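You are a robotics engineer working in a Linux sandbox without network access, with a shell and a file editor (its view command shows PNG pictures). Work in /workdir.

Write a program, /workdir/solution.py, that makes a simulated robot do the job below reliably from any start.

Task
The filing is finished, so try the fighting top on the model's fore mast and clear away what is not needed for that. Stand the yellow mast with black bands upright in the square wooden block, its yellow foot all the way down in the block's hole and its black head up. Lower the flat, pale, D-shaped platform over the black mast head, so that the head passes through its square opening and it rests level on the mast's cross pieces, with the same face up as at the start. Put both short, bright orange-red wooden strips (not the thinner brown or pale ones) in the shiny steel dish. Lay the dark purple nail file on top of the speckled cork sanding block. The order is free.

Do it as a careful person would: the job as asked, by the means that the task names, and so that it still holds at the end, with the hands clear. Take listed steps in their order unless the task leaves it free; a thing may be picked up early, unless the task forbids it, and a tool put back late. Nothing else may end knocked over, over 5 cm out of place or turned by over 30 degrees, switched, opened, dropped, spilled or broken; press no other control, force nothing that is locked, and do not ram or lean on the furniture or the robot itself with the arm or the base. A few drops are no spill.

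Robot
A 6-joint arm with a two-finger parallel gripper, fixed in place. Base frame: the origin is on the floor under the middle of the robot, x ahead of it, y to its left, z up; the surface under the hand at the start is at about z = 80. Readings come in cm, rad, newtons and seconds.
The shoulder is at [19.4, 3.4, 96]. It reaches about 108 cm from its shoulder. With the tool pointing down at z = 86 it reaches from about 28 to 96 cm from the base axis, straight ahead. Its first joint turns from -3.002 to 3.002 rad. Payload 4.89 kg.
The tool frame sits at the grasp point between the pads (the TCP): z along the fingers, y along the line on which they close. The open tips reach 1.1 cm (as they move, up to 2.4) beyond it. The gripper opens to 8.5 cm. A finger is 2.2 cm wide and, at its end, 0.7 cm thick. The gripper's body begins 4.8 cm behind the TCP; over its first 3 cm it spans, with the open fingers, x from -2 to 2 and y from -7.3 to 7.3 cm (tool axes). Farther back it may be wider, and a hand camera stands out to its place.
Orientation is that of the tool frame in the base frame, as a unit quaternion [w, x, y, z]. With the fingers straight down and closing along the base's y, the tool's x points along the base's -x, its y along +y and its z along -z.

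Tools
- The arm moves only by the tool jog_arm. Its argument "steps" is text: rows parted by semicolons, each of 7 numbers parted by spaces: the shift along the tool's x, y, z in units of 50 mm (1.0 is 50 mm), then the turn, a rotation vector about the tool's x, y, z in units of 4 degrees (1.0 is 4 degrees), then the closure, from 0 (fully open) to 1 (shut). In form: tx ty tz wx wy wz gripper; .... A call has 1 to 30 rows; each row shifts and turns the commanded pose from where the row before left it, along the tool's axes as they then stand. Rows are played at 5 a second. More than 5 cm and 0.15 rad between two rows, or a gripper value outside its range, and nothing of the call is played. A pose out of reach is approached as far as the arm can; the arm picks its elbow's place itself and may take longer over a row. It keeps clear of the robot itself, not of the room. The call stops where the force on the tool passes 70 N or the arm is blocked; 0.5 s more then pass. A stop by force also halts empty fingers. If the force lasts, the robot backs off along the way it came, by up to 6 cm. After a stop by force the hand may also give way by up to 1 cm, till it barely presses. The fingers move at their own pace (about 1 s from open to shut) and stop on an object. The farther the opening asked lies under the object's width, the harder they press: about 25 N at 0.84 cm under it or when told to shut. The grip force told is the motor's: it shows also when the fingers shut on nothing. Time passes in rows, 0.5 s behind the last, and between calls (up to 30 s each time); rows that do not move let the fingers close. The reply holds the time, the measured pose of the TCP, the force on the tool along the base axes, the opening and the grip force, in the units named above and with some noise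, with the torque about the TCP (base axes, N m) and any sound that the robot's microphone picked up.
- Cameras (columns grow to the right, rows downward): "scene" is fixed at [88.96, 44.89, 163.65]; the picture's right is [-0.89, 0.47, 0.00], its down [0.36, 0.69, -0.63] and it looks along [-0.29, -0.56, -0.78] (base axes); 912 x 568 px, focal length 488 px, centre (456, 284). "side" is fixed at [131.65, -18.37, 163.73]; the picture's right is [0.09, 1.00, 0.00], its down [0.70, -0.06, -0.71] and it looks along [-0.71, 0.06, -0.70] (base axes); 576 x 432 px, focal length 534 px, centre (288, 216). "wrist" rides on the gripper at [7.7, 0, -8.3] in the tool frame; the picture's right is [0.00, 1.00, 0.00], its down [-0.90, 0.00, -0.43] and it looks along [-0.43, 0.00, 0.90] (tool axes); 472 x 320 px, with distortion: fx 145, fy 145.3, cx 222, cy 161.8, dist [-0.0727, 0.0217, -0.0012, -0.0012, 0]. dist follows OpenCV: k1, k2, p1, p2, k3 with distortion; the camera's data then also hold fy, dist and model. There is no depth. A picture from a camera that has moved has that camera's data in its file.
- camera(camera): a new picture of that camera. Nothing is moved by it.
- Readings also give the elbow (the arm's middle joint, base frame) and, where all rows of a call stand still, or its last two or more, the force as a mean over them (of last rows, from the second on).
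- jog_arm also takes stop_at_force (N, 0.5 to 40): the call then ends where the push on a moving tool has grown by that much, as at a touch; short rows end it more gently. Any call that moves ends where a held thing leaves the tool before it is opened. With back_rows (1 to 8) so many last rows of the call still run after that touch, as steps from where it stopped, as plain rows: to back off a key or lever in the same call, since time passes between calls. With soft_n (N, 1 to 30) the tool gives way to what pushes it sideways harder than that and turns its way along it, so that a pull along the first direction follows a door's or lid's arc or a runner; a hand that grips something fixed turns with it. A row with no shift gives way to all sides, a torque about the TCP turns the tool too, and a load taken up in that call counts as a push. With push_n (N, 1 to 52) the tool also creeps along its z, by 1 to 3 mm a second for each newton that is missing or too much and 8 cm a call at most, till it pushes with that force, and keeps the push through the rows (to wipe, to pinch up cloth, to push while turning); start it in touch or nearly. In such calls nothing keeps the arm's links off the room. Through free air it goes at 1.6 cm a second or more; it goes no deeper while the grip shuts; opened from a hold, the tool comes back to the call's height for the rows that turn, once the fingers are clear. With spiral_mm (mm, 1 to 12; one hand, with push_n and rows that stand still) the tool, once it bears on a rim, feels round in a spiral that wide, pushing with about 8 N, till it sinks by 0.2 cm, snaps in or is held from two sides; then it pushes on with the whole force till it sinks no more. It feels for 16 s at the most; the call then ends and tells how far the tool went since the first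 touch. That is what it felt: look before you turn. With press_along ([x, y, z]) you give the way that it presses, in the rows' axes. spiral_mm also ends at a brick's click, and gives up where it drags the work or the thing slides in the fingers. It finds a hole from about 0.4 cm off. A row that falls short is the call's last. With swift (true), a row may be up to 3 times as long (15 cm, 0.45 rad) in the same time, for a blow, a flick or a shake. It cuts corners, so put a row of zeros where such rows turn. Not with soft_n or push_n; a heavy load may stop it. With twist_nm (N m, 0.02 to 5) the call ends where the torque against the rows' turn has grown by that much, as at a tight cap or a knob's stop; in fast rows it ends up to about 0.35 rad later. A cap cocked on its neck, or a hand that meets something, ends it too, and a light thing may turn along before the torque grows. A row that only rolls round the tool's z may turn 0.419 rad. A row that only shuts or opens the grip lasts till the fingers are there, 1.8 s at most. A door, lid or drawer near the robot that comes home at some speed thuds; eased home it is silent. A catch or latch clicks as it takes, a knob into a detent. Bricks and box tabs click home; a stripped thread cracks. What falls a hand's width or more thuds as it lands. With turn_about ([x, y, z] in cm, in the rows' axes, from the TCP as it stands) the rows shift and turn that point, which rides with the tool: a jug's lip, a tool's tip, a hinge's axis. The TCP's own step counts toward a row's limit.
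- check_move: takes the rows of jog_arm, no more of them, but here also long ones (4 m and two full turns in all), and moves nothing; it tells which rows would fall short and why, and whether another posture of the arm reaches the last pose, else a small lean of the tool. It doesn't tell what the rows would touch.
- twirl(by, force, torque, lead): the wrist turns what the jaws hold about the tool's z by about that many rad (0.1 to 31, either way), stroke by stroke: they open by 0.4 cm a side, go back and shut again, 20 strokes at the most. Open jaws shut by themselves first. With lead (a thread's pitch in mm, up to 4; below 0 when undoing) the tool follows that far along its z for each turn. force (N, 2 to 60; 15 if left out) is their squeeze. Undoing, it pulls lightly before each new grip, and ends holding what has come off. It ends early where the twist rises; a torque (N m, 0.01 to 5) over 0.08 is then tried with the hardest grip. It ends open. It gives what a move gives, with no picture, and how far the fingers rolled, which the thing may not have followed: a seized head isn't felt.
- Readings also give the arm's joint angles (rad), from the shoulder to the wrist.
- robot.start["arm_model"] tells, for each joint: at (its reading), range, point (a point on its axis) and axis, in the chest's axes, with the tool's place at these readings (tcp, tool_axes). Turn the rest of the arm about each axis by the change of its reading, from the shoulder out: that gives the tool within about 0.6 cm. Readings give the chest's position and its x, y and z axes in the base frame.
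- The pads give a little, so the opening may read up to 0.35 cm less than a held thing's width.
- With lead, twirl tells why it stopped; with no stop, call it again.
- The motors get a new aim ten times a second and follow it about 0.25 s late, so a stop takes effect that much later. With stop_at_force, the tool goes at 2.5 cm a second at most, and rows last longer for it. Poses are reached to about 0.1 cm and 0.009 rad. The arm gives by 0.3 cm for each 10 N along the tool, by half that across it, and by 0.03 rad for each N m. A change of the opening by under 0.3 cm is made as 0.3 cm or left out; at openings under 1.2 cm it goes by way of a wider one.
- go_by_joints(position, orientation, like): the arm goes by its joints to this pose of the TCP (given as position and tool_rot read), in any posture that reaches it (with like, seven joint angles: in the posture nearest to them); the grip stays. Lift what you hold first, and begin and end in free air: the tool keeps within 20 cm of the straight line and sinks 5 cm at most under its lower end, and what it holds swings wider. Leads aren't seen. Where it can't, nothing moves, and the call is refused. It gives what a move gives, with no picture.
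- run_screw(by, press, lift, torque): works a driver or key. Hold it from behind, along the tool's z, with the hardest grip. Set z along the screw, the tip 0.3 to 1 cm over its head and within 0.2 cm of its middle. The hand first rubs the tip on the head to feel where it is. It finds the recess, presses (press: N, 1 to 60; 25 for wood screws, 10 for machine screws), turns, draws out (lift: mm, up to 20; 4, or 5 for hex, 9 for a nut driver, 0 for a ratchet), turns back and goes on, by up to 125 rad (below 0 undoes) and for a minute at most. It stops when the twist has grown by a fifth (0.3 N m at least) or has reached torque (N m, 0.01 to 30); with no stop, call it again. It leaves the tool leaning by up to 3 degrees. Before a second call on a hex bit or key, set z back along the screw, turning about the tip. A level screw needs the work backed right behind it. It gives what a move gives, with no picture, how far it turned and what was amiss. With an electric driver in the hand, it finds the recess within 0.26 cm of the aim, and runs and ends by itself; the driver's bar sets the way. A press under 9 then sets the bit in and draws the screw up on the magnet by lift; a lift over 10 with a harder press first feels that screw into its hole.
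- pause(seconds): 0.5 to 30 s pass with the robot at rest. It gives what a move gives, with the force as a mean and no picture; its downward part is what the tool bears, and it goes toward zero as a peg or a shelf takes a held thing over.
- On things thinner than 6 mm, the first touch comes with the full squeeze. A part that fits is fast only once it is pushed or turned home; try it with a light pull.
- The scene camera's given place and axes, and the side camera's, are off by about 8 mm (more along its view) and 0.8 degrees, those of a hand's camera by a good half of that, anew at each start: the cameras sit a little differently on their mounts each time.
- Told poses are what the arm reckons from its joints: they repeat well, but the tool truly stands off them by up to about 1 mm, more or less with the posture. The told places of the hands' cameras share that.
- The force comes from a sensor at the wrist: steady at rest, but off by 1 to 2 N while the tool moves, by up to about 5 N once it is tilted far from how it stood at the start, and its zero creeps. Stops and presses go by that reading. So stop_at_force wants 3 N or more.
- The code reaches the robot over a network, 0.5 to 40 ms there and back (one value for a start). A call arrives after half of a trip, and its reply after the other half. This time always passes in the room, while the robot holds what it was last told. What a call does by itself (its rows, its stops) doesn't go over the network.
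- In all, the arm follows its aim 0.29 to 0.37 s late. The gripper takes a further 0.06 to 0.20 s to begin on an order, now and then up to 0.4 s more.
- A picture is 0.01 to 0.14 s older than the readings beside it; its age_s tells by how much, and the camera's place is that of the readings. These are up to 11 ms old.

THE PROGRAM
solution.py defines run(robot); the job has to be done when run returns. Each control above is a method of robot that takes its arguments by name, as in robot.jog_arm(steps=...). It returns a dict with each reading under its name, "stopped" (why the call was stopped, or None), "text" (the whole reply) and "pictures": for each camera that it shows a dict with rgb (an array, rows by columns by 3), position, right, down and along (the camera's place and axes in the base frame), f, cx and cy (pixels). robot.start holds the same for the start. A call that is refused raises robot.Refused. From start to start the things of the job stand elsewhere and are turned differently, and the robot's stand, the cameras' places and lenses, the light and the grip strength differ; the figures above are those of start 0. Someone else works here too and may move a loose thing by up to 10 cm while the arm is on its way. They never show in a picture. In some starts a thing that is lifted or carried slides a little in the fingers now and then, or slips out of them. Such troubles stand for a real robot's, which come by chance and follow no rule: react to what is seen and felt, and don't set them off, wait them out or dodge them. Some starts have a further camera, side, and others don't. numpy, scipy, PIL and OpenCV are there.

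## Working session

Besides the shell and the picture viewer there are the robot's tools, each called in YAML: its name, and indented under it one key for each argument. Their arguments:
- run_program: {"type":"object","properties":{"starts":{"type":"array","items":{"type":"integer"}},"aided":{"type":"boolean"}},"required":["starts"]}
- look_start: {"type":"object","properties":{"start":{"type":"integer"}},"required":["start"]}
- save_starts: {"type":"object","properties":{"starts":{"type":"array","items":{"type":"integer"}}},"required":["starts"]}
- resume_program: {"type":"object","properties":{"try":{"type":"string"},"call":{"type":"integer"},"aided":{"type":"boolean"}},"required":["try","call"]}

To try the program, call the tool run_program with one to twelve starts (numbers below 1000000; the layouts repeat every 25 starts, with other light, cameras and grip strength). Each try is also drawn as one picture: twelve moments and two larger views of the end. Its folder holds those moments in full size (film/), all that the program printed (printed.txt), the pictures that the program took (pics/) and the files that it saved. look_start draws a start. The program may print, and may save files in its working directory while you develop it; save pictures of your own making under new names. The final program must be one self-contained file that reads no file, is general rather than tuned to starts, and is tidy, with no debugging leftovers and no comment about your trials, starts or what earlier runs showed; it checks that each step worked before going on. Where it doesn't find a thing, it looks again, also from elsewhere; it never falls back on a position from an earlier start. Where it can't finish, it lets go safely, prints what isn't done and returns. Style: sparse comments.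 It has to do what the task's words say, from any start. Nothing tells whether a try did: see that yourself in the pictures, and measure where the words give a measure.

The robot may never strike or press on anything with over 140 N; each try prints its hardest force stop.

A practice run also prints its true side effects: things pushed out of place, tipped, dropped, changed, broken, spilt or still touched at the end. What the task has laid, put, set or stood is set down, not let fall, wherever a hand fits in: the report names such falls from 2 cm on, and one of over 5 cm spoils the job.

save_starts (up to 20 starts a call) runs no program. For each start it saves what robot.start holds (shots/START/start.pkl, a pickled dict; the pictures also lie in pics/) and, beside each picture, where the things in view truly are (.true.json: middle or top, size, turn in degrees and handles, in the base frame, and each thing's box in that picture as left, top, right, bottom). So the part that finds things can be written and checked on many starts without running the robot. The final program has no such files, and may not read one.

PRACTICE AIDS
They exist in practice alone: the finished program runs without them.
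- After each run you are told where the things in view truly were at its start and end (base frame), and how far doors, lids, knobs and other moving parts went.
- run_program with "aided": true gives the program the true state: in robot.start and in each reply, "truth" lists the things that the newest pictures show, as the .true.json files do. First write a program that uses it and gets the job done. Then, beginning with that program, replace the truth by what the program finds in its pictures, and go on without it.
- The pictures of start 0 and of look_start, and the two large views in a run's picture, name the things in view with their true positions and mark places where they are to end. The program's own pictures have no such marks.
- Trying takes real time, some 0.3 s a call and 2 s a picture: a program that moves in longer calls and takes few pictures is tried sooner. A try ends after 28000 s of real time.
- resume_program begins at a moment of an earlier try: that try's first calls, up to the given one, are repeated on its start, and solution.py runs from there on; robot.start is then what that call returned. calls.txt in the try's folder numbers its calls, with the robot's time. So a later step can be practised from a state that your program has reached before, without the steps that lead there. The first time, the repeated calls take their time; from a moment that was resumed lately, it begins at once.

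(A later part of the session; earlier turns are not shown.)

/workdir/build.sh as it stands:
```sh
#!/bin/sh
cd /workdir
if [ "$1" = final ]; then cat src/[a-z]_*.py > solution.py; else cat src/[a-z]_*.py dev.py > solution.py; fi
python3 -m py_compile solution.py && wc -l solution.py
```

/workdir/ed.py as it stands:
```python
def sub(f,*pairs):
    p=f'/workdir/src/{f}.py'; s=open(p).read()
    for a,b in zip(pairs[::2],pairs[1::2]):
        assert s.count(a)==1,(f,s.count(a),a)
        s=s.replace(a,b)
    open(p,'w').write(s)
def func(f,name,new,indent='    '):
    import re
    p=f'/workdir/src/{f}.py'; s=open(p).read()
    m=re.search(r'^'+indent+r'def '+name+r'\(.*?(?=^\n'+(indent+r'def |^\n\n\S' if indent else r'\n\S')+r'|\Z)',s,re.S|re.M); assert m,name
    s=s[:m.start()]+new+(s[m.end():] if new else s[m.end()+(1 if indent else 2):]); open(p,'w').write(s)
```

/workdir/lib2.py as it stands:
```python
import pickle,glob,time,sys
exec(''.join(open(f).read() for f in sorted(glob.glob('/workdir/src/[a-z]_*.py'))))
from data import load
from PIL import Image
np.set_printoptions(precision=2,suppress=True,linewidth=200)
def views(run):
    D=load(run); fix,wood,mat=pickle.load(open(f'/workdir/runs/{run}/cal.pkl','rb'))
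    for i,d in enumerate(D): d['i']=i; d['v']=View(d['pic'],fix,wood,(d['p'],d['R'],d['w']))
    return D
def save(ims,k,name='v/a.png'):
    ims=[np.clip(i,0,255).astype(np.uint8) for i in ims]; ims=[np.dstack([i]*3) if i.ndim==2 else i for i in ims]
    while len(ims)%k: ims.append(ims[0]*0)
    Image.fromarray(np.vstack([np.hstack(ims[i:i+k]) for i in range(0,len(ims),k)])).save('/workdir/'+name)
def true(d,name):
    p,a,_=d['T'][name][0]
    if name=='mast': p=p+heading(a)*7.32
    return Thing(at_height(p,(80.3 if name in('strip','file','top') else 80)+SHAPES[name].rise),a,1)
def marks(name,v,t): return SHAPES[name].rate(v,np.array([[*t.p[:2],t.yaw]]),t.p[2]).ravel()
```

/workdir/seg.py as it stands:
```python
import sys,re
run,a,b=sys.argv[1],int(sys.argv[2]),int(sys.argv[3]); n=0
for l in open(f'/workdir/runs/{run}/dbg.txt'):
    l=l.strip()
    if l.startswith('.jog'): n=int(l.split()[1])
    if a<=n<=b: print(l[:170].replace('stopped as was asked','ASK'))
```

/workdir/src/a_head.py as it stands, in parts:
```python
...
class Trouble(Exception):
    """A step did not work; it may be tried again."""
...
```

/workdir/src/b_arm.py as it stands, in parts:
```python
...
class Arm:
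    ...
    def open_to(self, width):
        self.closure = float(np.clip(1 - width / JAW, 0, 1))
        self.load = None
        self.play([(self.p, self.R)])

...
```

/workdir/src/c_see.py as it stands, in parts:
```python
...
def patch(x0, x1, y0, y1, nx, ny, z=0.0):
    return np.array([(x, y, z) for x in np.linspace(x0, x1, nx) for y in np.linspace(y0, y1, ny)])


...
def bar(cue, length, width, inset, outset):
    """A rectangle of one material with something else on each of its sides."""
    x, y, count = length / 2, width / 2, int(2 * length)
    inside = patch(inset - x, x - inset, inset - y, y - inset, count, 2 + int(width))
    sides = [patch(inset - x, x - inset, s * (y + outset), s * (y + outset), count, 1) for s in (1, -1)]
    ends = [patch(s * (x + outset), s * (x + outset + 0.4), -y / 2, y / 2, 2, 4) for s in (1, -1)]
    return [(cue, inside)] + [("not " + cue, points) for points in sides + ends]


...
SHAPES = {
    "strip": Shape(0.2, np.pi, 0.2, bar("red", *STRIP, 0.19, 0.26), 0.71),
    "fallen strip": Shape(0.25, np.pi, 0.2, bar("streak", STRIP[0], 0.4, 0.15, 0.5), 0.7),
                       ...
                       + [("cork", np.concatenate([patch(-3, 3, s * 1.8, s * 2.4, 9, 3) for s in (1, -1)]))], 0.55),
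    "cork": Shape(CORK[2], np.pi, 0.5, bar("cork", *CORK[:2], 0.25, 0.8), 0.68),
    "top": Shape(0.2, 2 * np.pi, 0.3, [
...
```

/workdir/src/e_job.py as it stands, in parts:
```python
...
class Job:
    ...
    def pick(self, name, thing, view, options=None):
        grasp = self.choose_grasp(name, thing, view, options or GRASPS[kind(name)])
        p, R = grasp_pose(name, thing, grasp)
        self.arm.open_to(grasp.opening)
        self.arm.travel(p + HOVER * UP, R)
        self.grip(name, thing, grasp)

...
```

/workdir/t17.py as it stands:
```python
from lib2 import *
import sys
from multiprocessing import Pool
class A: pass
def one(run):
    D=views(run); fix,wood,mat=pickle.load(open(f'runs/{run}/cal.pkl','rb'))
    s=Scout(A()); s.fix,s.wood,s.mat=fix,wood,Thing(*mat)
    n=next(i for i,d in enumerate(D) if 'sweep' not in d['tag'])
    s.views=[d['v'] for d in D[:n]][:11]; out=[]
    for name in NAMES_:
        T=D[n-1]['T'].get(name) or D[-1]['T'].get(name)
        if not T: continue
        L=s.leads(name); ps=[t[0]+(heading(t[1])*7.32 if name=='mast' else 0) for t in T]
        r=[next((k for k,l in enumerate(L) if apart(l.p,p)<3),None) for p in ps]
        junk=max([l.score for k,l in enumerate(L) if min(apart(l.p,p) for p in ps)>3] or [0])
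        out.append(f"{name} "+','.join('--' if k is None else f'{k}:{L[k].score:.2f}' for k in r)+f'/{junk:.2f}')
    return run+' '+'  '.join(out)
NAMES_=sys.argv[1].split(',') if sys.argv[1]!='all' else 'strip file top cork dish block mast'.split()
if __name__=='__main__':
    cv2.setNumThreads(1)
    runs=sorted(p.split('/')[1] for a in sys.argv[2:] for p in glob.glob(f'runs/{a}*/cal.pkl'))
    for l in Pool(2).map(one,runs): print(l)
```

View /workdir/v/a.png

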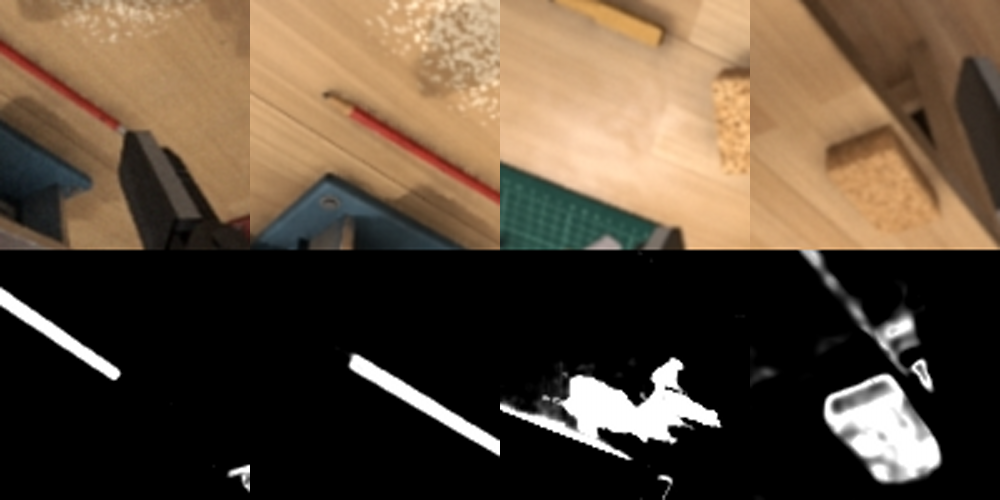

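```bash
cd /workdir && python3 - <<'E'
from ed import *
sub('c_see','''    inside = patch(inset - x, x - inset, inset - y, y - inset, count, 2 + int(width))
''','''    left, middle, right = np.array_split(patch(inset - x, x - inset, inset - y, y - inset, count, 2 + int(width)), 3)
''','''    return [(cue, inside)] + [''','''    return [(cue, points) for points in (middle, left, right)] + [''','0.19, 0.26), 0.71)','0.19, 0.26), 0.66)')
sub('e_job','''            arm.open_to(grasp.opening)
            raise Trouble(f"the fingers missed''','''            arm.open_to(grasp.opening)
            self.scout.known.pop(name, None)
            raise Trouble(f"the fingers missed''')
E
python3 -W ignore t31.py strip,cork,file 010 011 014;  python3 -W ignore t17.py strip,cork,file 014 011_start7; python3 seg.py 014_start6 28 62 | grep -v "^\.jog\|^\.pic" | cut -c1-160
```

```text
strip n 139 true low: [('01410', 17, 0.73), ('0117', 80, 0.73), ('0117', 61, 0.73), ('01410', 18, 0.74), ('0117', 16, 0.75), ('0112', 16, 0.75), ('01410', 14, 0.75), ('0142', 13, 0.75)]
   junk: [('0113', 75, 0.5, [107.0, -10.0]), ('0114', 91, 0.5, [103.0, 1.0]), ('0114', 97, 0.5, [103.0, 1.0]), ('0113', 80, 0.49, [106.0, -11.0]), ('0148', 73, 0.49, [106.0, -3.0]), ('0114', 83, 0.49, [103.0, 1.0]), ('0117', 76, 0.49, [107.0, -3.0])]
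cork n 21 true low: [('0113', 39, 0.86), ('0117', 33, 0.86), ('0143', 18, 0.86), ('0115', 32, 0.87), ('0105', 44, 0.87), ('0145', 18, 0.87), ('0106', 38, 0.88), ('0102', 18, 0.88)]
   junk: [('0102', 38, 0.43, [41.0, -28.0]), ('0119', 8, 0.32, [23.0, -49.0]), ('0119', 74, 0.32, [21.0, -50.0]), ('0102', 38, 0.32, [40.0, -30.0]), ('0149', 8, 0.31, [22.0, -51.0]), ('0149', 8, 0.31, [23.0, -49.0]), ('0101', 8, 0.3, [7.0, -53.0])]
file n 25 true low: [('0116', 43, 0.21), ('0116', 40, 0.91), ('0113', 40, 0.92), ('0117', 34, 0.92), ('0116', 36, 0.92), ('0115', 33, 0.92), ('0116', 38, 0.92), ('0114', 35, 0.93)]
   junk: [('0101', 14, 0.3, [91.0, -29.0]), ('0101', 14, 0.3, [92.0, -28.0]), ('01410', 26, 0.3, [95.0, -25.0]), ('0114', 35, 0.29, [88.0, -24.0]), ('01410', 26, 0.28, [85.0, -8.0]), ('0144', 19, 0.25, [88.0, -23.0]), ('0112', 38, 0.24, [92.0, -27.0])]
011_start7 strip 0:0.87,2:0.45/0.55  cork 0:0.86/0.30  file 0:0.94/0.30
014_start10 strip 1:0.76,0:0.88/0.50  cork 0:0.93/0.41  file 0:0.94/0.30
014_start2 strip 0:0.81,--/0.50  cork 0:0.81/0.30  file 0:0.94/0.30
014_start3 strip 1:0.72,0:0.92/0.48  cork 0:0.84/0.30  file 0:0.94/0.30
014_start4 strip 1:0.67,0:0.86/0.45  cork 0:0.90/0.30  file 0:0.94/0.30
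014_start5 strip 1:0.60,0:0.91/0.30  cork 0:0.87/0.30  file 0:0.94/0.30
014_start6 strip 1:0.91,0:0.94/0.47  cork 0:0.89/0.32  file 0:0.93/0.30
014_start8 strip 2:0.44,0:0.89/0.49  cork 0:0.88/0.30  file 0:0.94/0.30
014_start9 strip 0:0.97,1:0.92/0.53  cork 0:0.90/0.44  file 0:0.94/0.30
!! clear_strip Dropped it slipped out of the fingers
~MOVED strip [ 85.1 -33.7  80.5] -73.0 0
= inspect dish ([ 20.53 -43.76  82.9 ] 0.0 s0.97 ERR [-0.17  0.04] 19.0, )
= strips_cleared  False
> clear_strip  #35 t72
= inspect fallen strip ([ 85.07 -33.63  80.55] 106.9 s0.97 ERR [0.08 0.  ] -0.1, )
> pick fallen strip #37 t77
= choose_grasp fallen strip Grasp[0.  0.  0.  0.5 1.7 0. ]
> grip fallen strip #39 t83
= confirm fallen strip [ 85.07 -33.6   80.55] 106.9 s0.99 ERR [ 0.11 -0.01] -0.1
!! clear_strip Dropped it slipped out of the fingers
~MOVED strip [ 86.8 -33.2  80.5] -92.0 180
= inspect dish ([ 20.57 -43.72  82.9 ] 0.0 s0.97 ERR [-0.13  0.08] 19.0, )
= strips_cleared  False
> clear_strip  #51 t101
= inspect fallen strip ([ 86.74 -33.17  80.55] 87.2 s0.97 ERR [0.03 0.06] -0.8, )
> pick fallen strip #53 t105
= choose_grasp fallen strip Grasp[0.  0.  0.  0.5 1.7 0. ]
> grip fallen strip #55 t111
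~MOVED strip [ 88.3 -38.6  80.5] -92.0 180
!! confirm Trouble the orange strip is not where it was
= inspect dish ([ 20.57 -43.75  82.9 ] 0.0 s0.96 ERR [-0.13  0.05] 19.0, )
= strips_cleared  False
> clear_strip  #60 t120
```

```bash
cd /workdir && python3 - <<'E'
from ed import *
sub('c_see','0.19, 0.26), 0.66)','0.19, 0.26), 0.6)','0.25, 0.8), 0.68)','0.25, 0.8), 0.62)')
E
./build.sh
```

```text
1530 solution.py
```

run_program:
  starts: [0,1,7,11,12,13,14,33,27,34]
  aided: true

```text
start 0: the program ran to its end; ended at 325 s after 182 calls; force stops 0; side effects: none; picture: runs/015_start0/film.png
truly, at the start (base frame, cm): fore mast middle [61.7, -4.8, 81.8], turned 45.0 degrees; mast block socket top [42.4, -28.3, 80.8], turned -135.0 degrees; fighting top middle [77.9, -46.0, 80.5], turned -72.0 degrees; mast crosstrees top [55.0, -11.5, 82.6], turned 45.0 degrees; notched trestletree middle [59.5, -48.6, 80.5], turned 111.0 degrees; parts dish top [24.3, -40.9, 81.0], turned -16.0 degrees; notched trestletree middle [64.4, -47.5, 80.5], turned -95.0 degrees; nail file middle [80.0, -23.5, 80.5], turned -57.0 degrees; sanding block middle [86.6, 16.2, 81.5], turned 33.0 degrees; drill switch middle [48.4, -70.0, 97.7], turned to -12.0 degrees (shut -12.0, open 12.0); steel parts dish middle [24.3, -40.9, 81.5], turned -16.0 degrees; drill feed lever middle [45.4, -76.2, 102.1], turned to -0.0 degrees (shut 0.0, open 60.0); cotton rag middle [38.3, -59.3, 80.1], its own corners [[36.8, -50.1, 80.1], [36.8, -50.2, 80.3], [47.2, -61.0, 80.2], [47.2, -60.8, 80.1]], 52% lying open; drill quill middle [49.5, -73.5, 95.1], slid to -0.0 (shut 0.0, open 3.0); mast holding block middle [42.4, -28.3, 82.1], turned -135.0 degrees; drill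 chuck middle [49.5, -73.5, 89.9], turned to 0.0 degrees (shut 0.0, open 360.0)
truly, at the end (base frame, cm): fore mast middle [42.4, -28.3, 95.5], turned -135.0 degrees; mast block socket top [42.4, -28.3, 80.8], turned -135.0 degrees; fighting top middle [42.4, -28.1, 105.2], turned 46.0 degrees; mast crosstrees top [42.4, -28.3, 105.0], turned -135.0 degrees; notched trestletree middle [23.1, -41.2, 81.1], turned 110.0 degrees; parts dish top [24.3, -40.9, 81.0], turned -16.0 degrees; notched trestletree middle [25.3, -40.5, 81.1], turned -70.0 degrees; nail file middle [86.7, 16.3, 83.2], turned 31.0 degrees; sanding block middle [86.6, 16.2, 81.5], turned 33.0 degrees; mast holding block middle [42.4, -28.3, 82.1], turned -135.0 degrees; steel parts dish middle [24.3, -40.9, 81.5], turned -16.0 degrees; walnut batten middle [69.2, -28.5, 80.4], turned -174.0 degrees; empty zip bag middle [69.1, -36.5, 80.4], its own corners [[72.8, -29.6, 80.4], [60.7, -35.3, 80.4], [64.6, -43.7, 80.4], [76.8, -37.9, 80.4]], 100% lying open; drill switch middle [48.4, -70.0, 97.7], turned to -12.0 degrees (shut -12.0, open 12.0)
truly, parts that move: drill switch turns from -12 (shut) to 12 (open) degrees: -12 at the start, -12 to -12 on the way, -12 at the end; drill feed lever turns from 0 (shut) to 60 (open) degrees: -0 at the start, -0 to -0 on the way, -0 at the end; drill quill slides from 0 (shut) to 30 (open) mm: -0 at the start, -0 to -0 on the way, -0 at the end; drill chuck turns from 0 (shut) to 360 (open) degrees: 0 at the start, 0 to 0 on the way, 0 at the end; serving bobbin slides from 0 (shut) to 130 (open) mm: 0 at the start, 0 to 0 on the way, 0 at the end; serving lay shaft turns from 0 (shut) to 360 (open) degrees: -0 at the start, -0 to -0 on the way, -0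 at the end
Done.

start 1: the program ran to its end; ended at 307 s after 167 calls; force stops 0; side effects: none; picture: runs/015_start1/film.png
truly, at the start (base frame, cm): fore mast middle [61.7, -4.8, 81.8], turned 45.0 degrees; mast block socket top [42.4, -28.3, 80.8], turned -135.0 degrees; fighting top middle [76.2, -27.1, 80.5], turned -131.0 degrees; mast crosstrees top [55.0, -11.5, 82.6], turned 45.0 degrees; notched trestletree middle [77.4, -44.6, 80.5], turned 80.0 degrees; parts dish top [15.0, -41.7, 81.0], turned 88.0 degrees; notched trestletree middle [79.7, -34.1, 80.5], turned 122.0 degrees; nail file middle [80.0, -23.5, 80.5], turned -57.0 degrees; sanding block middle [80.6, 8.4, 81.5], turned -65.0 degrees; mast holding block middle [42.4, -28.3, 82.1], turned -135.0 degrees; pin vice middle [78.6, -16.3, 81.0], turned -67.0 degrees; walnut batten middle [69.2, -28.5, 80.4], turned -174.0 degrees; glue tube cap middle [81.8, -15.2, 81.0], turned 174.0 degrees; glue tube middle [81.6, -17.1, 80.7], turned 174.0 degrees; black bottle cap middle [82.3, -22.2, 80.7], turned -135.0 degrees; marker cap middle [87.1, -12.6, 80.7], turned 111.0 degrees
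truly, at the end (base frame, cm): fore mast middle [42.4, -28.3, 95.5], turned -135.0 degrees; mast block socket top [42.4, -28.3, 80.8], turned -135.0 degrees; fighting top middle [42.4, -28.6, 105.2], turned -135.0 degrees; mast crosstrees top [42.4, -28.3, 105.0], turned -135.0 degrees; notched trestletree middle [13.7, -41.5, 81.1], turned 100.0 degrees; parts dish top [15.0, -41.7, 81.0], turned 88.0 degrees; notched trestletree middle [16.3, -41.7, 81.1], turned 100.0 degrees; nail file middle [80.6, 8.1, 83.2], turned -64.0 degrees; sanding block middle [80.6, 8.4, 81.5], turned -65.0 degrees; mast holding block middle [42.4, -28.3, 82.1], turned -135.0 degrees; walnut batten middle [69.2, -28.5, 80.4], turned -174.0 degrees; empty zip bag middle [69.1, -36.5, 80.4], its own corners [[72.8, -29.6, 80.4], [60.7, -35.3, 80.4], [64.6, -43.7, 80.4], [76.8, -37.9, 80.4]], 100% lying open; drill switch middle [48.4, -70.0, 97.7], turned to -12.0 degrees (shut -12.0, open 12.0)
truly, parts that move: drill switch turns from -12 (shut) to 12 (open) degrees: -12 at the start, -12 to -12 on the way, -12 at the end; drill quill slides from 0 (shut) to 30 (open) mm: -0 at the start, -0 to -0 on the way, -0 at the end; drill chuck turns from 0 (shut) to 360 (open) degrees: 0 at the start, 0 to 0 on the way, 0 at the end; serving lay shaft turns from 0 (shut) to 360 (open) degrees: -0 at the start, -0 to -0 on the way, -0 at the end; serving bobbin slides from 0 (shut) to 130 (open) mm: 0 at the start, 0 to 0 on the way, 0 at the end
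Done.

start 7: the program ran to its end; ended at 338 s after 199 calls; force stops 0; side effects: none; picture: runs/015_start7/film.png
truly, at the start (base frame, cm): fore mast middle [61.7, -4.8, 81.8], turned 45.0 degrees; mast block socket top [42.4, -28.3, 80.8], turned -135.0 degrees; fighting top middle [80.9, -45.4, 80.5], turned -130.0 degrees; mast crosstrees top [55.0, -11.5, 82.6], turned 45.0 degrees; notched trestletree middle [53.5, -48.8, 80.5], turned -138.0 degrees; parts dish top [15.2, -45.6, 81.0], turned 97.0 degrees; notched trestletree middle [70.2, -50.6, 80.5], turned 25.0 degrees; nail file middle [79.9, -23.5, 80.5], turned -57.0 degrees; sanding block middle [74.4, 13.4, 81.5], turned -163.0 degrees; mast holding block middle [42.4, -28.3, 82.1], turned -135.0 degrees; walnut batten middle [69.2, -28.5, 80.4], turned -174.0 degrees; empty zip bag middle [69.1, -36.5, 80.4], its own corners [[72.8, -29.6, 80.4], [60.7, -35.3, 80.4], [64.6, -43.7, 80.4], [76.8, -37.9, 80.4]], 100% lying open; pin vice middle [78.6, -16.3, 81.0], turned -67.0 degrees; glue tube middle [81.6, -17.1, 80.7], turned 174.0 degrees; black bottle cap middle [82.3, -22.2, 80.7], turned -135.0 degrees
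truly, at the end (base frame, cm): fore mast middle [42.4, -28.3, 95.5], turned -135.0 degrees; mast block socket top [42.5, -28.3, 80.8], turned -135.0 degrees; fighting top middle [42.3, -28.1, 105.2], turned -135.0 degrees; mast crosstrees top [42.4, -28.3, 105.0], turned -135.0 degrees; notched trestletree middle [16.4, -45.3, 81.1], turned 100.0 degrees; parts dish top [15.2, -45.6, 81.0], turned 97.0 degrees; notched trestletree middle [14.2, -46.3, 81.1], turned -80.0 degrees; nail file middle [74.2, 13.8, 83.2], turned 16.0 degrees; sanding block middle [74.4, 13.4, 81.5], turned -163.0 degrees; mast holding block middle [42.5, -28.3, 82.1], turned -135.0 degrees; walnut batten middle [69.2, -28.5, 80.4], turned -174.0 degrees; empty zip bag middle [69.1, -36.5, 80.4], its own corners [[72.8, -29.6, 80.4], [60.7, -35.3, 80.4], [64.6, -43.7, 80.4], [76.8, -37.9, 80.4]], 100% lying open; drill switch middle [48.4, -70.0, 97.7], turned to -12.0 degrees (shut -12.0, open 12.0)
truly, parts that move: drill switch turns from -12 (shut) to 12 (open) degrees: -12 at the start, -12 to -12 on the way, -12 at the end; drill quill slides from 0 (shut) to 30 (open) mm: -0 at the start, -0 to -0 on the way, -0 at the end; drill feed lever turns from 0 (shut) to 60 (open) degrees: -0 at the start, -0 to -0 on the way, -0 at the end; drill chuck turns from 0 (shut) to 360 (open) degrees: 0 at the start, 0 to 0 on the way, 0 at the end; serving bobbin slides from 0 (shut) to 130 (open) mm: 0 at the start, 0 to 0 on the way, 0 at the end; serving crank turns from 0 (shut) to 360 (open) degrees: -0 at the start, -0 to -0 on the way, -0 at the end; serving lay shaft turns from 0 (shut) to 360 (open) degrees: -0 at the start, -0 to -0 on the way, -0 at the end
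Done.

start 11: the program ran to its end; ended at 385 s after 206 calls; force stops 0; side effects: none; picture: runs/015_start11/film.png
truly, at the start (base frame, cm): fore mast middle [65.2, -1.3, 81.8], turned 45.0 degrees; mast block socket top [46.0, -24.7, 80.8], turned -135.0 degrees; fighting top middle [79.8, -23.5, 80.5], turned -131.0 degrees; mast crosstrees top [58.5, -7.9, 82.6], turned 45.0 degrees; notched trestletree middle [85.3, -38.2, 80.5], turned -120.0 degrees; parts dish top [19.0, -40.1, 81.0], turned -89.0 degrees; notched trestletree middle [69.5, -45.6, 80.5], turned 9.0 degrees; nail file middle [83.5, -20.0, 80.5], turned -57.0 degrees; sanding block middle [89.4, 23.8, 81.5], turned -160.0 degrees; mast holding block middle [46.0, -24.7, 82.1], turned -135.0 degrees; walnut batten middle [72.7, -25.0, 80.4], turned -174.0 degrees; pin vice middle [82.2, -12.7, 81.0], turned -67.0 degrees; glue tube cap middle [85.4, -11.7, 81.0], turned 174.0 degrees; glue tube middle [85.2, -13.6, 80.7], turned 174.0 degrees
truly, at the end (base frame, cm): fore mast middle [45.9, -24.8, 95.5], turned -135.0 degrees; mast block socket top [45.9, -24.8, 80.8], turned -135.0 degrees; fighting top middle [45.6, -24.9, 105.2], turned 44.0 degrees; mast crosstrees top [45.9, -24.8, 105.0], turned -135.0 degrees; notched trestletree middle [20.1, -39.8, 81.1], turned 110.0 degrees; parts dish top [19.0, -40.1, 81.0], turned -89.0 degrees; notched trestletree middle [18.0, -40.6, 81.1], turned -70.0 degrees; nail file middle [89.7, 24.0, 83.2], turned -161.0 degrees; sanding block middle [89.5, 23.9, 81.5], turned -160.0 degrees; mast holding block middle [45.9, -24.8, 82.1], turned -135.0 degrees; walnut batten middle [72.7, -25.0, 80.4], turned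 -174.0 degrees; empty zip bag middle [72.6, -32.9, 80.4], its own corners [[76.4, -26.0, 80.4], [64.2, -31.8, 80.4], [68.1, -40.1, 80.4], [80.3, -34.4, 80.4]], 100% lying open; drill switch middle [51.9, -66.5, 97.7], turned to -12.0 degrees (shut -12.0, open 12.0)
truly, parts that move: drill switch turns from -12 (shut) to 12 (open) degrees: -12 at the start, -12 to -12 on the way, -12 at the end; drill quill slides from 0 (shut) to 30 (open) mm: -0 at the start, -0 to -0 on the way, -0 at the end; drill feed lever turns from 0 (shut) to 60 (open) degrees: -0 at the start, -0 to -0 on the way, -0 at the end; drill chuck turns from 0 (shut) to 360 (open) degrees: 0 at the start, 0 to 0 on the way, 0 at the end; serving lay shaft turns from 0 (shut) to 360 (open) degrees: -0 at the start, -0 to -0 on the way, -0 at the end; serving crank turns from 0 (shut) to 360 (open) degrees: -0 at the start, -0 to -0 on the way, -0 at the end; vice knob turns from 0 (shut) to 2160 (open) degrees: 0 at the start, 0 to 0 on the way, 0 at the end; serving bobbin slides from 0 (shut) to 130 (open) mm: 0 at the start, 0 to 0 on the way, 0 at the end
Done.

start 12: the program ran to its end; ended at 1284 s after 710 calls; force stops 0; side effects: none; picture: runs/015_start12/film.png
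truly, at the start (base frame, cm): fore mast middle [61.7, -4.8, 81.8], turned 45.0 degrees; mast block socket top [42.4, -28.3, 80.8], turned -135.0 degrees; fighting top middle [77.2, -26.9, 80.5], turned 34.0 degrees; mast crosstrees top [55.0, -11.5, 82.6], turned 45.0 degrees; notched trestletree middle [66.5, -48.9, 80.5], turned 119.0 degrees; parts dish top [21.0, -51.1, 81.0], turned -144.0 degrees; notched trestletree middle [74.4, -45.7, 80.5], turned 178.0 degrees; nail file middle [79.9, -23.5, 80.5], turned -57.0 degrees; sanding block middle [89.6, 12.8, 81.5], turned 160.0 degrees
truly, at the end (base frame, cm): fore mast middle [42.3, -28.4, 95.5], turned -141.0 degrees; mast block socket top [42.3, -28.4, 80.8], turned -137.0 degrees; fighting top middle [42.0, -28.2, 105.2], turned 45.0 degrees; mast crosstrees top [42.3, -28.4, 105.0], turned -141.0 degrees; notched trestletree middle [22.8, -51.5, 81.2], turned 113.0 degrees; parts dish top [21.0, -51.1, 81.0], turned -144.0 degrees; notched trestletree middle [23.2, -50.5, 81.1], turned 113.0 degrees; nail file middle [89.8, 12.7, 83.2], turned -20.0 degrees; sanding block middle [89.6, 12.8, 81.5], turned 160.0 degrees; mast holding block middle [42.3, -28.4, 82.1], turned -137.0 degrees; walnut batten middle [69.2, -28.5, 80.4], turned -174.0 degrees; empty zip bag middle [69.1, -36.5, 80.4], its own corners [[72.8, -29.6, 80.4], [60.7, -35.3, 80.4], [64.6, -43.7, 80.4], [76.8, -37.9, 80.4]], 100% lying open; drill switch middle [48.4, -70.0, 97.7], turned to -12.0 degrees (shut -12.0, open 12.0)
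truly, parts that move: drill switch turns from -12 (shut) to 12 (open) degrees: -12 at the start, -12 to -12 on the way, -12 at the end; drill quill slides from 0 (shut) to 30 (open) mm: -0 at the start, -0 to -0 on the way, -0 at the end; drill feed lever turns from 0 (shut) to 60 (open) degrees: -0 at the start, -0 to -0 on the way, -0 at the end; drill chuck turns from 0 (shut) to 360 (open) degrees: 0 at the start, 0 to 0 on the way, 0 at the end; serving lay shaft turns from 0 (shut) to 360 (open) degrees: -0 at the start, -0 to -0 on the way, -0 at the end; serving crank turns from 0 (shut) to 360 (open) degrees: -0 at the start, -0 to -0 on the way, -0 at the end; sanding disc turns from 0 (shut) to 360 (open) degrees: 0 at the start, 0 to 0 on the way, 0 at the end; sander switch turns from -12 (shut) to 12 (open) degrees: -12 at the start, -12 to -12 on the way, -12 at the end
Not done: put both strips in the dish (the orange strip was not found)

start 13: the program ran to its end; ended at 1299 s after 730 calls; force stops 0; side effects: none; picture: runs/015_start13/film.png
truly, at the start (base frame, cm): fore mast middle [54.6, -4.8, 81.8], turned 45.0 degrees; mast block socket top [35.4, -28.3, 80.8], turned -135.0 degrees; fighting top middle [69.1, -27.1, 80.5], turned -131.0 degrees; mast crosstrees top [47.9, -11.5, 82.6], turned 45.0 degrees; notched trestletree middle [50.7, -54.4, 80.5], turned 69.0 degrees; parts dish top [23.1, -45.5, 81.0], turned 12.0 degrees; notched trestletree middle [66.7, -46.3, 80.5], turned 29.0 degrees; nail file middle [72.9, -23.5, 80.5], turned -57.0 degrees; sanding block middle [71.5, 11.7, 81.5], turned -114.0 degrees; pin vice middle [71.6, -16.3, 81.0], turned -67.0 degrees; glue tube cap middle [74.7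, -15.2, 81.0], turned 174.0 degrees; glue tube middle [74.6, -17.1, 80.7], turned 174.0 degrees; marker cap middle [80.0, -12.6, 80.7], turned 111.0 degrees; steel rule middle [80.0, -13.5, 80.3], turned 106.0 degrees; black bottle cap middle [75.3, -22.2, 80.7], turned -135.0 degrees; paper scrap middle [77.3, -21.0, 80.4], its own corners [[76.4, -18.4, 80.3], [73.3, -22.0, 80.3], [79.3, -24.5, 80.4], [80.2, -20.9, 80.6]], 100% lying open
truly, at the end (base frame, cm): fore mast middle [35.4, -28.3, 95.5], turned -135.0 degrees; mast block socket top [35.4, -28.3, 80.8], turned -135.0 degrees; fighting top middle [35.2, -28.4, 105.2], turned -134.0 degrees; mast crosstrees top [35.4, -28.3, 105.0], turned -135.0 degrees; notched trestletree middle [27.2, -49.1, 80.2], turned 87.0 degrees; parts dish top [21.9, -45.9, 81.0], turned 24.0 degrees; notched trestletree middle [24.8, -46.7, 81.1], turned -108.0 degrees; nail file middle [71.6, 11.8, 83.2], turned 64.0 degrees; sanding block middle [71.5, 11.7, 81.5], turned -114.0 degrees; mast holding block middle [35.4, -28.3, 82.1], turned -135.0 degrees; steel parts dish middle [21.9, -45.9, 81.5], turned 24.0 degrees; drill switch middle [41.3, -70.0, 97.7], turned to -12.0 degrees (shut -12.0, open 12.0); walnut batten middle [62.1, -28.5, 80.4], turned -174.0 degrees; empty zip bag middle [62.0, -36.5, 80.4], its own corners [[65.7, -29.6, 80.4], [53.6, -35.3, 80.4], [57.5, -43.7, 80.4], [69.7, -37.9, 80.4]], 100% lying open
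truly, parts that move: drill switch turns from -12 (shut) to 12 (open) degrees: -12 at the start, -12 to -12 on the way, -12 at the end; drill quill slides from 0 (shut) to 30 (open) mm: -0 at the start, -0 to -0 on the way, -0 at the end; drill chuck turns from 0 (shut) to 360 (open) degrees: 0 at the start, 0 to 0 on the way, 0 at the end; sanding disc turns from 0 (shut) to 360 (open) degrees: 0 at the start, 0 to 0 on the way, 0 at the end; sander switch turns from -12 (shut) to 12 (open) degrees: -12 at the start, -12 to -12 on the way, -12 at the end; vice knob turns from 0 (shut) to 2160 (open) degrees: 0 at the start, 0 to 0 on the way, 0 at the end; serving bobbin slides from 0 (shut) to 130 (open) mm: 0 at the start, 0 to 0 on the way, 0 at the end; vice jaw slides from 0 (shut) to 18 (open) mm: 0 at the start, 0 to 0 on the way, 0 at the end
Done.

start 14: the program ran to its end; ended at 314 s after 171 calls; force stops 0; side effects: none; picture: runs/015_start14/film.png
truly, at the start (base frame, cm): fore mast middle [58.1, -1.3, 81.8], turned 45.0 degrees; mast block socket top [38.9, -24.7, 80.8], turned -135.0 degrees; fighting top middle [74.8, -43.3, 80.5], turned -70.0 degrees; mast crosstrees top [51.4, -8.0, 82.6], turned 45.0 degrees; notched trestletree middle [58.8, -48.2, 80.5], turned -42.0 degrees; parts dish top [18.5, -49.2, 81.0], turned 16.0 degrees; notched trestletree middle [70.9, -24.0, 80.5], turned 125.0 degrees; nail file middle [76.4, -20.0, 80.5], turned -57.0 degrees; sanding block middle [77.8, 8.5, 81.5], turned 1.0 degrees; mast holding block middle [38.9, -24.7, 82.1], turned -135.0 degrees; empty zip bag middle [65.5, -32.9, 80.4], its own corners [[69.3, -26.0, 80.4], [57.1, -31.8, 80.4], [61.1, -40.1,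 80.4], [73.2, -34.4, 80.4]], 100% lying open; walnut batten middle [65.7, -25.0, 80.4], turned -174.0 degrees; drill switch middle [44.8, -66.5, 97.7], turned to -12.0 degrees (shut -12.0, open 12.0); cotton rag middle [34.8, -55.7, 80.1], its own corners [[33.3, -46.5, 80.1], [33.2, -46.7, 80.3], [43.6, -57.5, 80.2], [43.7, -57.3, 80.1]], 52% lying open; cutting mat middle [76.7, -34.3, 80.1], turned -135.0 degrees; drill quill middle [46.0, -70.0, 95.1], slid to -0.0 (shut 0.0, open 3.0)
truly, at the end (base frame, cm): fore mast middle [38.9, -24.8, 95.5], turned -135.0 degrees; mast block socket top [38.9, -24.7, 80.8], turned -135.0 degrees; fighting top middle [38.8, -24.6, 105.2], turned -135.0 degrees; mast crosstrees top [38.9, -24.8, 105.0], turned -135.0 degrees; notched trestletree middle [19.5, -49.2, 81.1], turned -80.0 degrees; parts dish top [18.5, -49.2, 81.0], turned 16.0 degrees; notched trestletree middle [17.2, -49.3, 81.1], turned 100.0 degrees; nail file middle [78.0, 8.2, 83.2], turned 0.0 degrees; sanding block middle [77.8, 8.5, 81.5], turned 1.0 degrees; mast holding block middle [38.9, -24.7, 82.1], turned -135.0 degrees; walnut batten middle [65.7, -25.0, 80.4], turned -174.0 degrees; empty zip bag middle [65.5, -32.9, 80.4], its own corners [[69.3, -26.0, 80.4], [57.1, -31.8, 80.4], [61.1, -40.2, 80.4], [73.2, -34.4, 80.4]], 100% lying open; drill switch middle [44.8, -66.5, 97.7], turned to -12.0 degrees (shut -12.0, open 12.0)
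truly, parts that move: drill switch turns from -12 (shut) to 12 (open) degrees: -12 at the start, -12 to -12 on the way, -12 at the end; drill quill slides from 0 (shut) to 30 (open) mm: -0 at the start, -0 to -0 on the way, -0 at the end; drill feed lever turns from 0 (shut) to 60 (open) degrees: -0 at the start, -0 to -0 on the way, -0 at the end; drill chuck turns from 0 (shut) to 360 (open) degrees: 0 at the start, 0 to 0 on the way, 0 at the end; serving lay shaft turns from 0 (shut) to 360 (open) degrees: -0 at the start, -0 to -0 on the way, -0 at the end; serving crank turns from 0 (shut) to 360 (open) degrees: -0 at the start, -0 to -0 on the way, -0 at the end; serving bobbin slides from 0 (shut) to 130 (open) mm: 0 at the start, 0 to 0 on the way, 0 at the end
Done.

start 33: the program ran to its end; ended at 305 s after 172 calls; force stops 0; side effects: none; picture: runs/015_start33/film.png
truly, at the start (base frame, cm): fore mast middle [61.7, -4.8, 81.8], turned 45.0 degrees; mast block socket top [42.4, -28.3, 80.8], turned -135.0 degrees; fighting top middle [76.2, -27.1, 80.5], turned -131.0 degrees; mast crosstrees top [55.0, -11.5, 82.6], turned 45.0 degrees; notched trestletree middle [70.2, -54.4, 80.5], turned 175.0 degrees; parts dish top [17.8, -56.4, 81.0], turned -110.0 degrees; notched trestletree middle [82.0, -41.3, 80.5], turned -151.0 degrees; nail file middle [80.0, -23.5, 80.5], turned -57.0 degrees; sanding block middle [80.3, 19.8, 81.5], turned 173.0 degrees; pin vice middle [78.6, -16.3, 81.0], turned -67.0 degrees; glue tube cap middle [81.8, -15.2, 81.0], turned 174.0 degrees; glue tube middle [81.6, -17.1, 80.7], turned 174.0 degrees; mast holding block middle [42.4, -28.3, 82.1], turned -135.0 degrees
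truly, at the end (base frame, cm): fore mast middle [42.4, -28.3, 95.5], turned -134.0 degrees; mast block socket top [42.4, -28.3, 80.8], turned -135.0 degrees; fighting top middle [42.4, -28.2, 105.2], turned -135.0 degrees; mast crosstrees top [42.4, -28.3, 105.0], turned -134.0 degrees; notched trestletree middle [16.3, -55.9, 81.1], turned 103.0 degrees; parts dish top [17.8, -56.4, 81.0], turned -110.0 degrees; notched trestletree middle [18.9, -56.0, 81.1], turned 100.0 degrees; nail file middle [80.2, 19.6, 83.2], turned -6.0 degrees; sanding block middle [80.2, 19.8, 81.5], turned 173.0 degrees; mast holding block middle [42.4, -28.3, 82.1], turned -135.0 degrees; walnut batten middle [69.2, -28.5, 80.4], turned -174.0 degrees; empty zip bag middle [69.1, -36.5, 80.4], its own corners [[72.8, -29.6, 80.4], [60.7, -35.3, 80.4], [64.6, -43.7, 80.4], [76.8, -37.9, 80.4]], 100% lying open; drill switch middle [48.4, -70.0, 97.7], turned to -12.0 degrees (shut -12.0, open 12.0)
truly, parts that move: drill switch turns from -12 (shut) to 12 (open) degrees: -12 at the start, -12 to -12 on the way, -12 at the end; drill quill slides from 0 (shut) to 30 (open) mm: -0 at the start, -0 to -0 on the way, -0 at the end; drill feed lever turns from 0 (shut) to 60 (open) degrees: -0 at the start, -0 to -0 on the way, -0 at the end; drill chuck turns from 0 (shut) to 360 (open) degrees: 0 at the start, 0 to 0 on the way, 0 at the end; serving bobbin slides from 0 (shut) to 130 (open) mm: 0 at the start, 0 to 0 on the way, 0 at the end; serving lay shaft turns from 0 (shut) to 360 (open) degrees: -0 at the start, -0 to -0 on the way, -0 at the end; serving crank turns from 0 (shut) to 360 (open) degrees: -0 at the start, -0 to -0 on the way, -0 at the end
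Done.

start 27: the program ran to its end; ended at 647 s after 339 calls; force stops 0; side effects: none; picture: runs/015_start27/film.png
truly, at the start (base frame, cm): fore mast middle [61.7, -4.8, 81.8], turned 45.0 degrees; mast block socket top [42.4, -28.3, 80.8], turned -135.0 degrees; fighting top middle [76.2, -27.1, 80.5], turned -131.0 degrees; mast crosstrees top [55.0, -11.5, 82.6], turned 45.0 degrees; notched trestletree middle [80.8, -37.9, 80.5], turned -6.0 degrees; parts dish top [25.8, -48.9, 81.0], turned 42.0 degrees; notched trestletree middle [84.4, -41.1, 80.5], turned 28.0 degrees; nail file middle [80.0, -23.5, 80.5], turned -57.0 degrees; sanding block middle [82.7, 6.2, 81.5], turned 162.0 degrees; mast holding block middle [42.4, -28.3, 82.1], turned -135.0 degrees; walnut batten middle [69.2, -28.5, 80.4], turned -174.0 degrees; empty zip bag middle [69.1, -36.5, 80.4], its own corners [[72.8, -29.6, 80.4], [60.7, -35.3, 80.4], [64.6, -43.7, 80.4], [76.8, -37.9, 80.4]], 100% lying open; pin vice middle [78.6, -16.3, 81.0], turned -67.0 degrees; glue tube middle [81.6, -17.1, 80.7], turned 174.0 degrees; glue tube cap middle [81.8, -15.2, 81.0], turned 174.0 degrees; black bottle cap middle [82.3, -22.2, 80.7], turned -135.0 degrees
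truly, at the end (base frame, cm): fore mast middle [42.4, -28.3, 95.5], turned -135.0 degrees; mast block socket top [42.4, -28.3, 80.8], turned -135.0 degrees; fighting top middle [42.5, -28.0, 105.2], turned -135.0 degrees; mast crosstrees top [42.4, -28.3, 105.0], turned -135.0 degrees; notched trestletree middle [24.9, -49.3, 81.1], turned -70.0 degrees; parts dish top [25.8, -48.9, 81.0], turned 42.0 degrees; notched trestletree middle [27.1, -48.5, 81.1], turned -70.0 degrees; nail file middle [79.6, -21.3, 81.0], turned -24.0 degrees; sanding block middle [82.7, 6.2, 81.5], turned 162.0 degrees; mast holding block middle [42.4, -28.3, 82.1], turned -135.0 degrees; walnut batten middle [69.2, -28.5, 80.4], turned -174.0 degrees; empty zip bag middle [69.1, -36.5, 80.4], its own corners [[72.8, -29.6, 80.4], [60.7, -35.3, 80.4], [64.6, -43.7, 80.4], [76.8, -37.9, 80.4]], 100% lying open; drill switch middle [48.4, -70.0, 97.7], turned to -12.0 degrees (shut -12.0, open 12.0); steel parts dish middle [25.8, -48.9, 81.5], turned 42.0 degrees
truly, parts that move: drill switch turns from -12 (shut) to 12 (open) degrees: -12 at the start, -12 to -12 on the way, -12 at the end; drill quill slides from 0 (shut) to 30 (open) mm: -0 at the start, -0 to -0 on the way, -0 at the end; drill chuck turns from 0 (shut) to 360 (open) degrees: 0 at the start, 0 to 0 on the way, 0 at the end; serving bobbin slides from 0 (shut) to 130 (open) mm: 0 at the start, 0 to 0 on the way, 0 at the end
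Not done: lay the nail file on the sanding block (the nail file is not where it was)

start 34: the program ran to its end; ended at 385 s after 217 calls; force stops 0; side effects: batten was pushed out of place; picture: runs/015_start34/film.png
truly, at the start (base frame, cm): fore mast middle [61.7, 2.3, 81.8], turned 45.0 degrees; mast block socket top [42.4, -21.2, 80.8], turned -135.0 degrees; fighting top middle [76.2, -20.0, 80.5], turned -131.0 degrees; mast crosstrees top [55.0, -4.4, 82.6], turned 45.0 degrees; notched trestletree middle [70.9, -39.6, 80.5], turned 83.0 degrees; parts dish top [25.2, -36.9, 81.0], turned 35.0 degrees; notched trestletree middle [70.2, -13.9, 80.5], turned -20.0 degrees; nail file middle [80.0, -16.4, 80.5], turned -57.0 degrees; sanding block middle [85.9, 23.1, 81.5], turned -4.0 degrees; steel parts dish middle [25.2, -36.9, 81.5], turned 35.0 degrees; mast holding block middle [42.4, -21.2, 82.1], turned -135.0 degrees; cotton rag middle [38.3, -52.2, 80.1], its own corners [[36.8, -43.0, 80.1], [36.8, -43.2, 80.3], [47.2, -53.9, 80.2], [47.2, -53.8, 80.1]], 52% lying open; drill switch middle [48.4, -62.9, 97.7], turned to -12.0 degrees (shut -12.0, open 12.0); drill feed lever middle [45.4, -69.1, 102.1], turned to -0.0 degrees (shut 0.0, open 60.0); drill quill middle [49.5, -66.5, 95.1], slid to -0.0 (shut 0.0, open 3.0); drill chuck middle [49.5, -66.5, 89.9], turned to 0.0 degrees (shut 0.0, open 360.0)
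truly, at the end (base frame, cm): fore mast middle [42.4, -21.3, 95.5], turned 135.0 degrees; mast block socket top [42.4, -21.3, 80.8], turned -135.0 degrees; fighting top middle [42.3, -21.3, 105.2], turned 45.0 degrees; mast crosstrees top [42.4, -21.3, 105.0], turned 135.0 degrees; notched trestletree middle [25.6, -36.0, 81.1], turned 135.0 degrees; parts dish top [25.2, -36.9, 81.0], turned 35.0 degrees; notched trestletree middle [24.3, -37.9, 81.1], turned -60.0 degrees; nail file middle [86.0, 23.0, 83.2], turned -4.0 degrees; sanding block middle [85.9, 23.2, 81.5], turned -4.0 degrees; mast holding block middle [42.4, -21.3, 82.1], turned -135.0 degrees; walnut batten middle [69.2, -21.7, 80.5], turned -174.0 degrees; empty zip bag middle [69.1, -29.4, 80.4], its own corners [[72.8, -22.5, 80.4], [60.7, -28.2, 80.4], [64.6, -36.6, 80.4], [76.8, -30.9, 80.4]], 100% lying open; steel parts dish middle [25.2, -36.9, 81.5], turned 35.0 degrees; drill switch middle [48.4, -62.9, 97.7], turned to -12.0 degrees (shut -12.0, open 12.0)
truly, parts that move: drill switch turns from -12 (shut) to 12 (open) degrees: -12 at the start, -12 to -12 on the way, -12 at the end; drill feed lever turns from 0 (shut) to 60 (open) degrees: -0 at the start, -0 to -0 on the way, -0 at the end; drill quill slides from 0 (shut) to 30 (open) mm: -0 at the start, -0 to -0 on the way, -0 at the end; drill chuck turns from 0 (shut) to 360 (open) degrees: 0 at the start, 0 to 0 on the way, 0 at the end; serving lay shaft turns from 0 (shut) to 360 (open) degrees: -0 at the start, -0 to -0 on the way, -0 at the end; serving bobbin slides from 0 (shut) to 130 (open) mm: 0 at the start, 0 to 0 on the way, 0 at the end
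Done.
```

```bash
cd /workdir; python3 notable.py 015 | cut -c1-170 | grep -v "inspect strip None\|inspect fallen strip None"
```

```text
015_start0 END t 324.9 calls 182 cpu 20 cal 0.013 probes 1 park 1 Fmax 6 low {'confcork': 0.74}
015_start1 END t 307.4 calls 167 cpu 19 cal 0.007 probes 2 park 0 Fmax 4 low {'inspdish': 0.69, 'confcork': 0.6}
015_start7 END t 338.2 calls 199 cpu 20 cal 0.014 probes 3 park 1 Fmax 4 low {'confcork': 0.67}
     #153 [grip top] !! confirm Trouble the platform is not where it was
015_start11 END t 384.6 calls 206 cpu 21 cal 0.010 probes 1 park 1 Fmax 4 low {}
     #43 [sweep #40] !! inspect Blocked no room for the arm
     #56 [grip strip] !! confirm Trouble the dish is not where it was
     #85 [grip file] !! lay_file Dropped it slipped out of the fingers
     #126 [park #125] !! park Dropped it slipped out of the fingers
015_start12 END t 1283.9 calls 710 cpu 112 cal 0.012 probes 1 park 0 Fmax 6 low {'inspdish': 0.68, 'confcork': 0.63}
     #33 [grip strip] !! clear_strip Dropped it slipped out of the fingers
     #53 [grip strip] !! clear_strip Dropped it slipped out of the fingers
     #56 [grip strip] = inspect dish None
     #92 [sweep #79] !! inspect Blocked no room for the arm
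     #116 [sweep #93] !! inspect Blocked no room for the arm
     #116 [sweep #93] !! inspect Blocked no room for the arm
015_start13 END t 1298.6 calls 730 cpu 100 cal 0.010 probes 1 park 0 Fmax 15 low {'inspdish': 0.64, 'confstrip': 0.72, 'inspfallen': 0.71, 'conffallen': 0.61, 'confcork':
     #57 [grip strip] !! grip Dropped it slipped out of the fingers
     #77 [grip strip] !! clear_strip Dropped it slipped out of the fingers
     #116 [sweep #103] !! inspect Blocked no room for the arm
015_start14 END t 314.0 calls 171 cpu 20 cal 0.011 probes 2 park 0 Fmax 5 low {}
015_start27 END t 646.6 calls 339 cpu 27 cal 0.011 probes 1 park 0 Fmax 4 low {}
     #46 [grip strip] !! confirm Trouble the orange strip is not where it was
     #89 [grip file] !! lay_file Dropped it slipped out of the fingers
     #97 [grip file] !! confirm Trouble the nail file is not where it was
     #104 [grip file] !! confirm Trouble the nail file is not where it was
     #111 [grip file] !! confirm Trouble the nail file is not where it was
     #118 [grip file] !! confirm Trouble the nail file is not where it was
     #125 [grip file] !! confirm Trouble the nail file is not where it was
     #132 [grip file] !! confirm Trouble the nail file is not where it was
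     #139 [grip file] !! confirm Trouble the nail file is not where it was
     #212 [grip file] !! confirm Trouble the nail file is not where it was
     #219 [grip file] !! confirm Trouble the nail file is not where it was
     #226 [grip file] !! confirm Trouble the nail file is not where it was
     #233 [grip file] !! confirm Trouble the nail file is not where it was
     #240 [grip file] !! confirm Trouble the nail file is not where it was
015_start33 END t 304.8 calls 172 cpu 20 cal 0.012 probes 1 park 0 Fmax 5 low {}
     #48 [grip strip] !! confirm Trouble the orange strip is not where it was
     #67 [grip strip] ~SOUND ['heard: thud']
     #67 [grip strip] !! clear_strip Dropped it slipped out of the fingers
     #86 ~held file err [0.03 0.01 0.58] tilt 4 yaw -7.0
     #113 ~held mast err [-0.49 -0.04  0.48] tilt 5 yaw -133.0
     #116 ~held mast err [-0.43 -0.06  0.51] tilt 5 yaw -133.0
015_start34 END t 385.4 calls 217 cpu 22 cal 0.011 probes 1 park 0 Fmax 4 low {}
     #58 [grip strip] !! clear_strip Dropped it slipped out of the fingers
     #103 [grip mast] !! come_to_block Dropped it slipped out of the fingers
     #122 [grip mast] ~SOUND ['heard: thud']
     #122 [grip mast] !! come_to_block Dropped it slipped out of the fingers
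     #147 ~held mast err [ 0.1  -0.02 -0.71] tilt 2 yaw 135.0
     #176 [grip top] !! find_head Dropped it slipped out of the fingers
```

```bash
cd /workdir && grep -n "MOVED\|!!\|> pick\|choose_grasp\|strips_cleared\|> set_down" runs/015_start13/dbg.txt | cut -c1-130 | head -60
```

```text
30:= strips_cleared  False
38: > pick strip #21 t46
39:  = choose_grasp strip Grasp[1.6  3.14 0.   0.5  1.7  0.24]
55: > set_down  #32 t65
64:  ~MOVED strip [ 24.1 -45.   81.1] -70.0 0
66:= strips_cleared  False
81: > pick strip #48 t90
82:  = choose_grasp strip Grasp[0.  0.  0.  0.5 1.7 0. ]
94:  !! grip Dropped it slipped out of the fingers
100:= strips_cleared  False
110: > pick strip #67 t119
111:  = choose_grasp strip Grasp[0.  0.  0.  0.5 1.7 0. ]
124:!! clear_strip Dropped it slipped out of the fingers
129:  ~MOVED strip [ 27.1 -49.   80.2] 87.0 0
131:= strips_cleared  False
180: !! inspect Blocked no room for the arm
257: > pick fallen strip #178 t292
258:  = choose_grasp fallen strip Grasp[1.6  3.14 0.   0.5  1.7  0.24]
269:  !! grip Trouble the fingers missed the orange strip
274:  ~MOVED mast [54.1 -4.4 81.8] 47.0 85
276:= strips_cleared  False
286: !! inspect Blocked no room for the arm
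289: !! inspect Blocked no room for the arm
309: !! inspect Blocked no room for the arm
339: !! inspect Blocked no room for the arm
401:!! clear_strip Missing the orange strip was not found
406:= strips_cleared  False
445: !! inspect Blocked no room for the arm
518: > pick fallen strip #370 t614
519:  = choose_grasp fallen strip Grasp[-1.6   0.    0.    0.5   1.7   0.24]
524:    ~MOVED strip [ 24.2 -45.1  81.5] -70.0 7
531:  !! grip Trouble the fingers missed the orange strip
542:  ~MOVED strip [ 24.8 -46.7  81.1] -108.0 0
543:  ~MOVED dish [ 21.9 -45.9  81. ] 24.0 None
551: > pick file #384 t639
552:  = choose_grasp file Grasp[-6.    0.    0.    1.9   2.9   0.36]
568: > set_down  #395 t660
577: ~MOVED file [71.6 11.8 83.2] 64.0 0
601:  > pick mast #410 t689
602:   = choose_grasp mast Grasp[0.   0.   0.7  1.08 3.4  0.  ]
642:  ~MOVED mast [ 35.4 -28.5  95.6] -135.0 1
658: > pick top #443 t750
659:  = choose_grasp top Grasp[0.   4.71 0.   5.7  6.8  0.  ]
673: !! find_head Dropped it slipped out of the fingers
681:  ~MOVED top [ 58.9 -29.8  80.6] -132.0 2
685: > pick top #459 t774
686:  = choose_grasp top Grasp[0.   4.71 0.35 5.7  6.8  0.7 ]
706: > set_down  #473 t794
717:  ~MOVED top [ 35.2 -28.4 105.2] -134.0 0
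724:= strips_cleared  False
852:!! clear_strip Missing the orange strip was not found
857:= strips_cleared  True
885:= strips_cleared  False
917: !! inspect Blocked no room for the arm
921: !! inspect Blocked no room for the arm
1005:!! clear_strip Missing the orange strip was not found
1040:= strips_cleared  True
```

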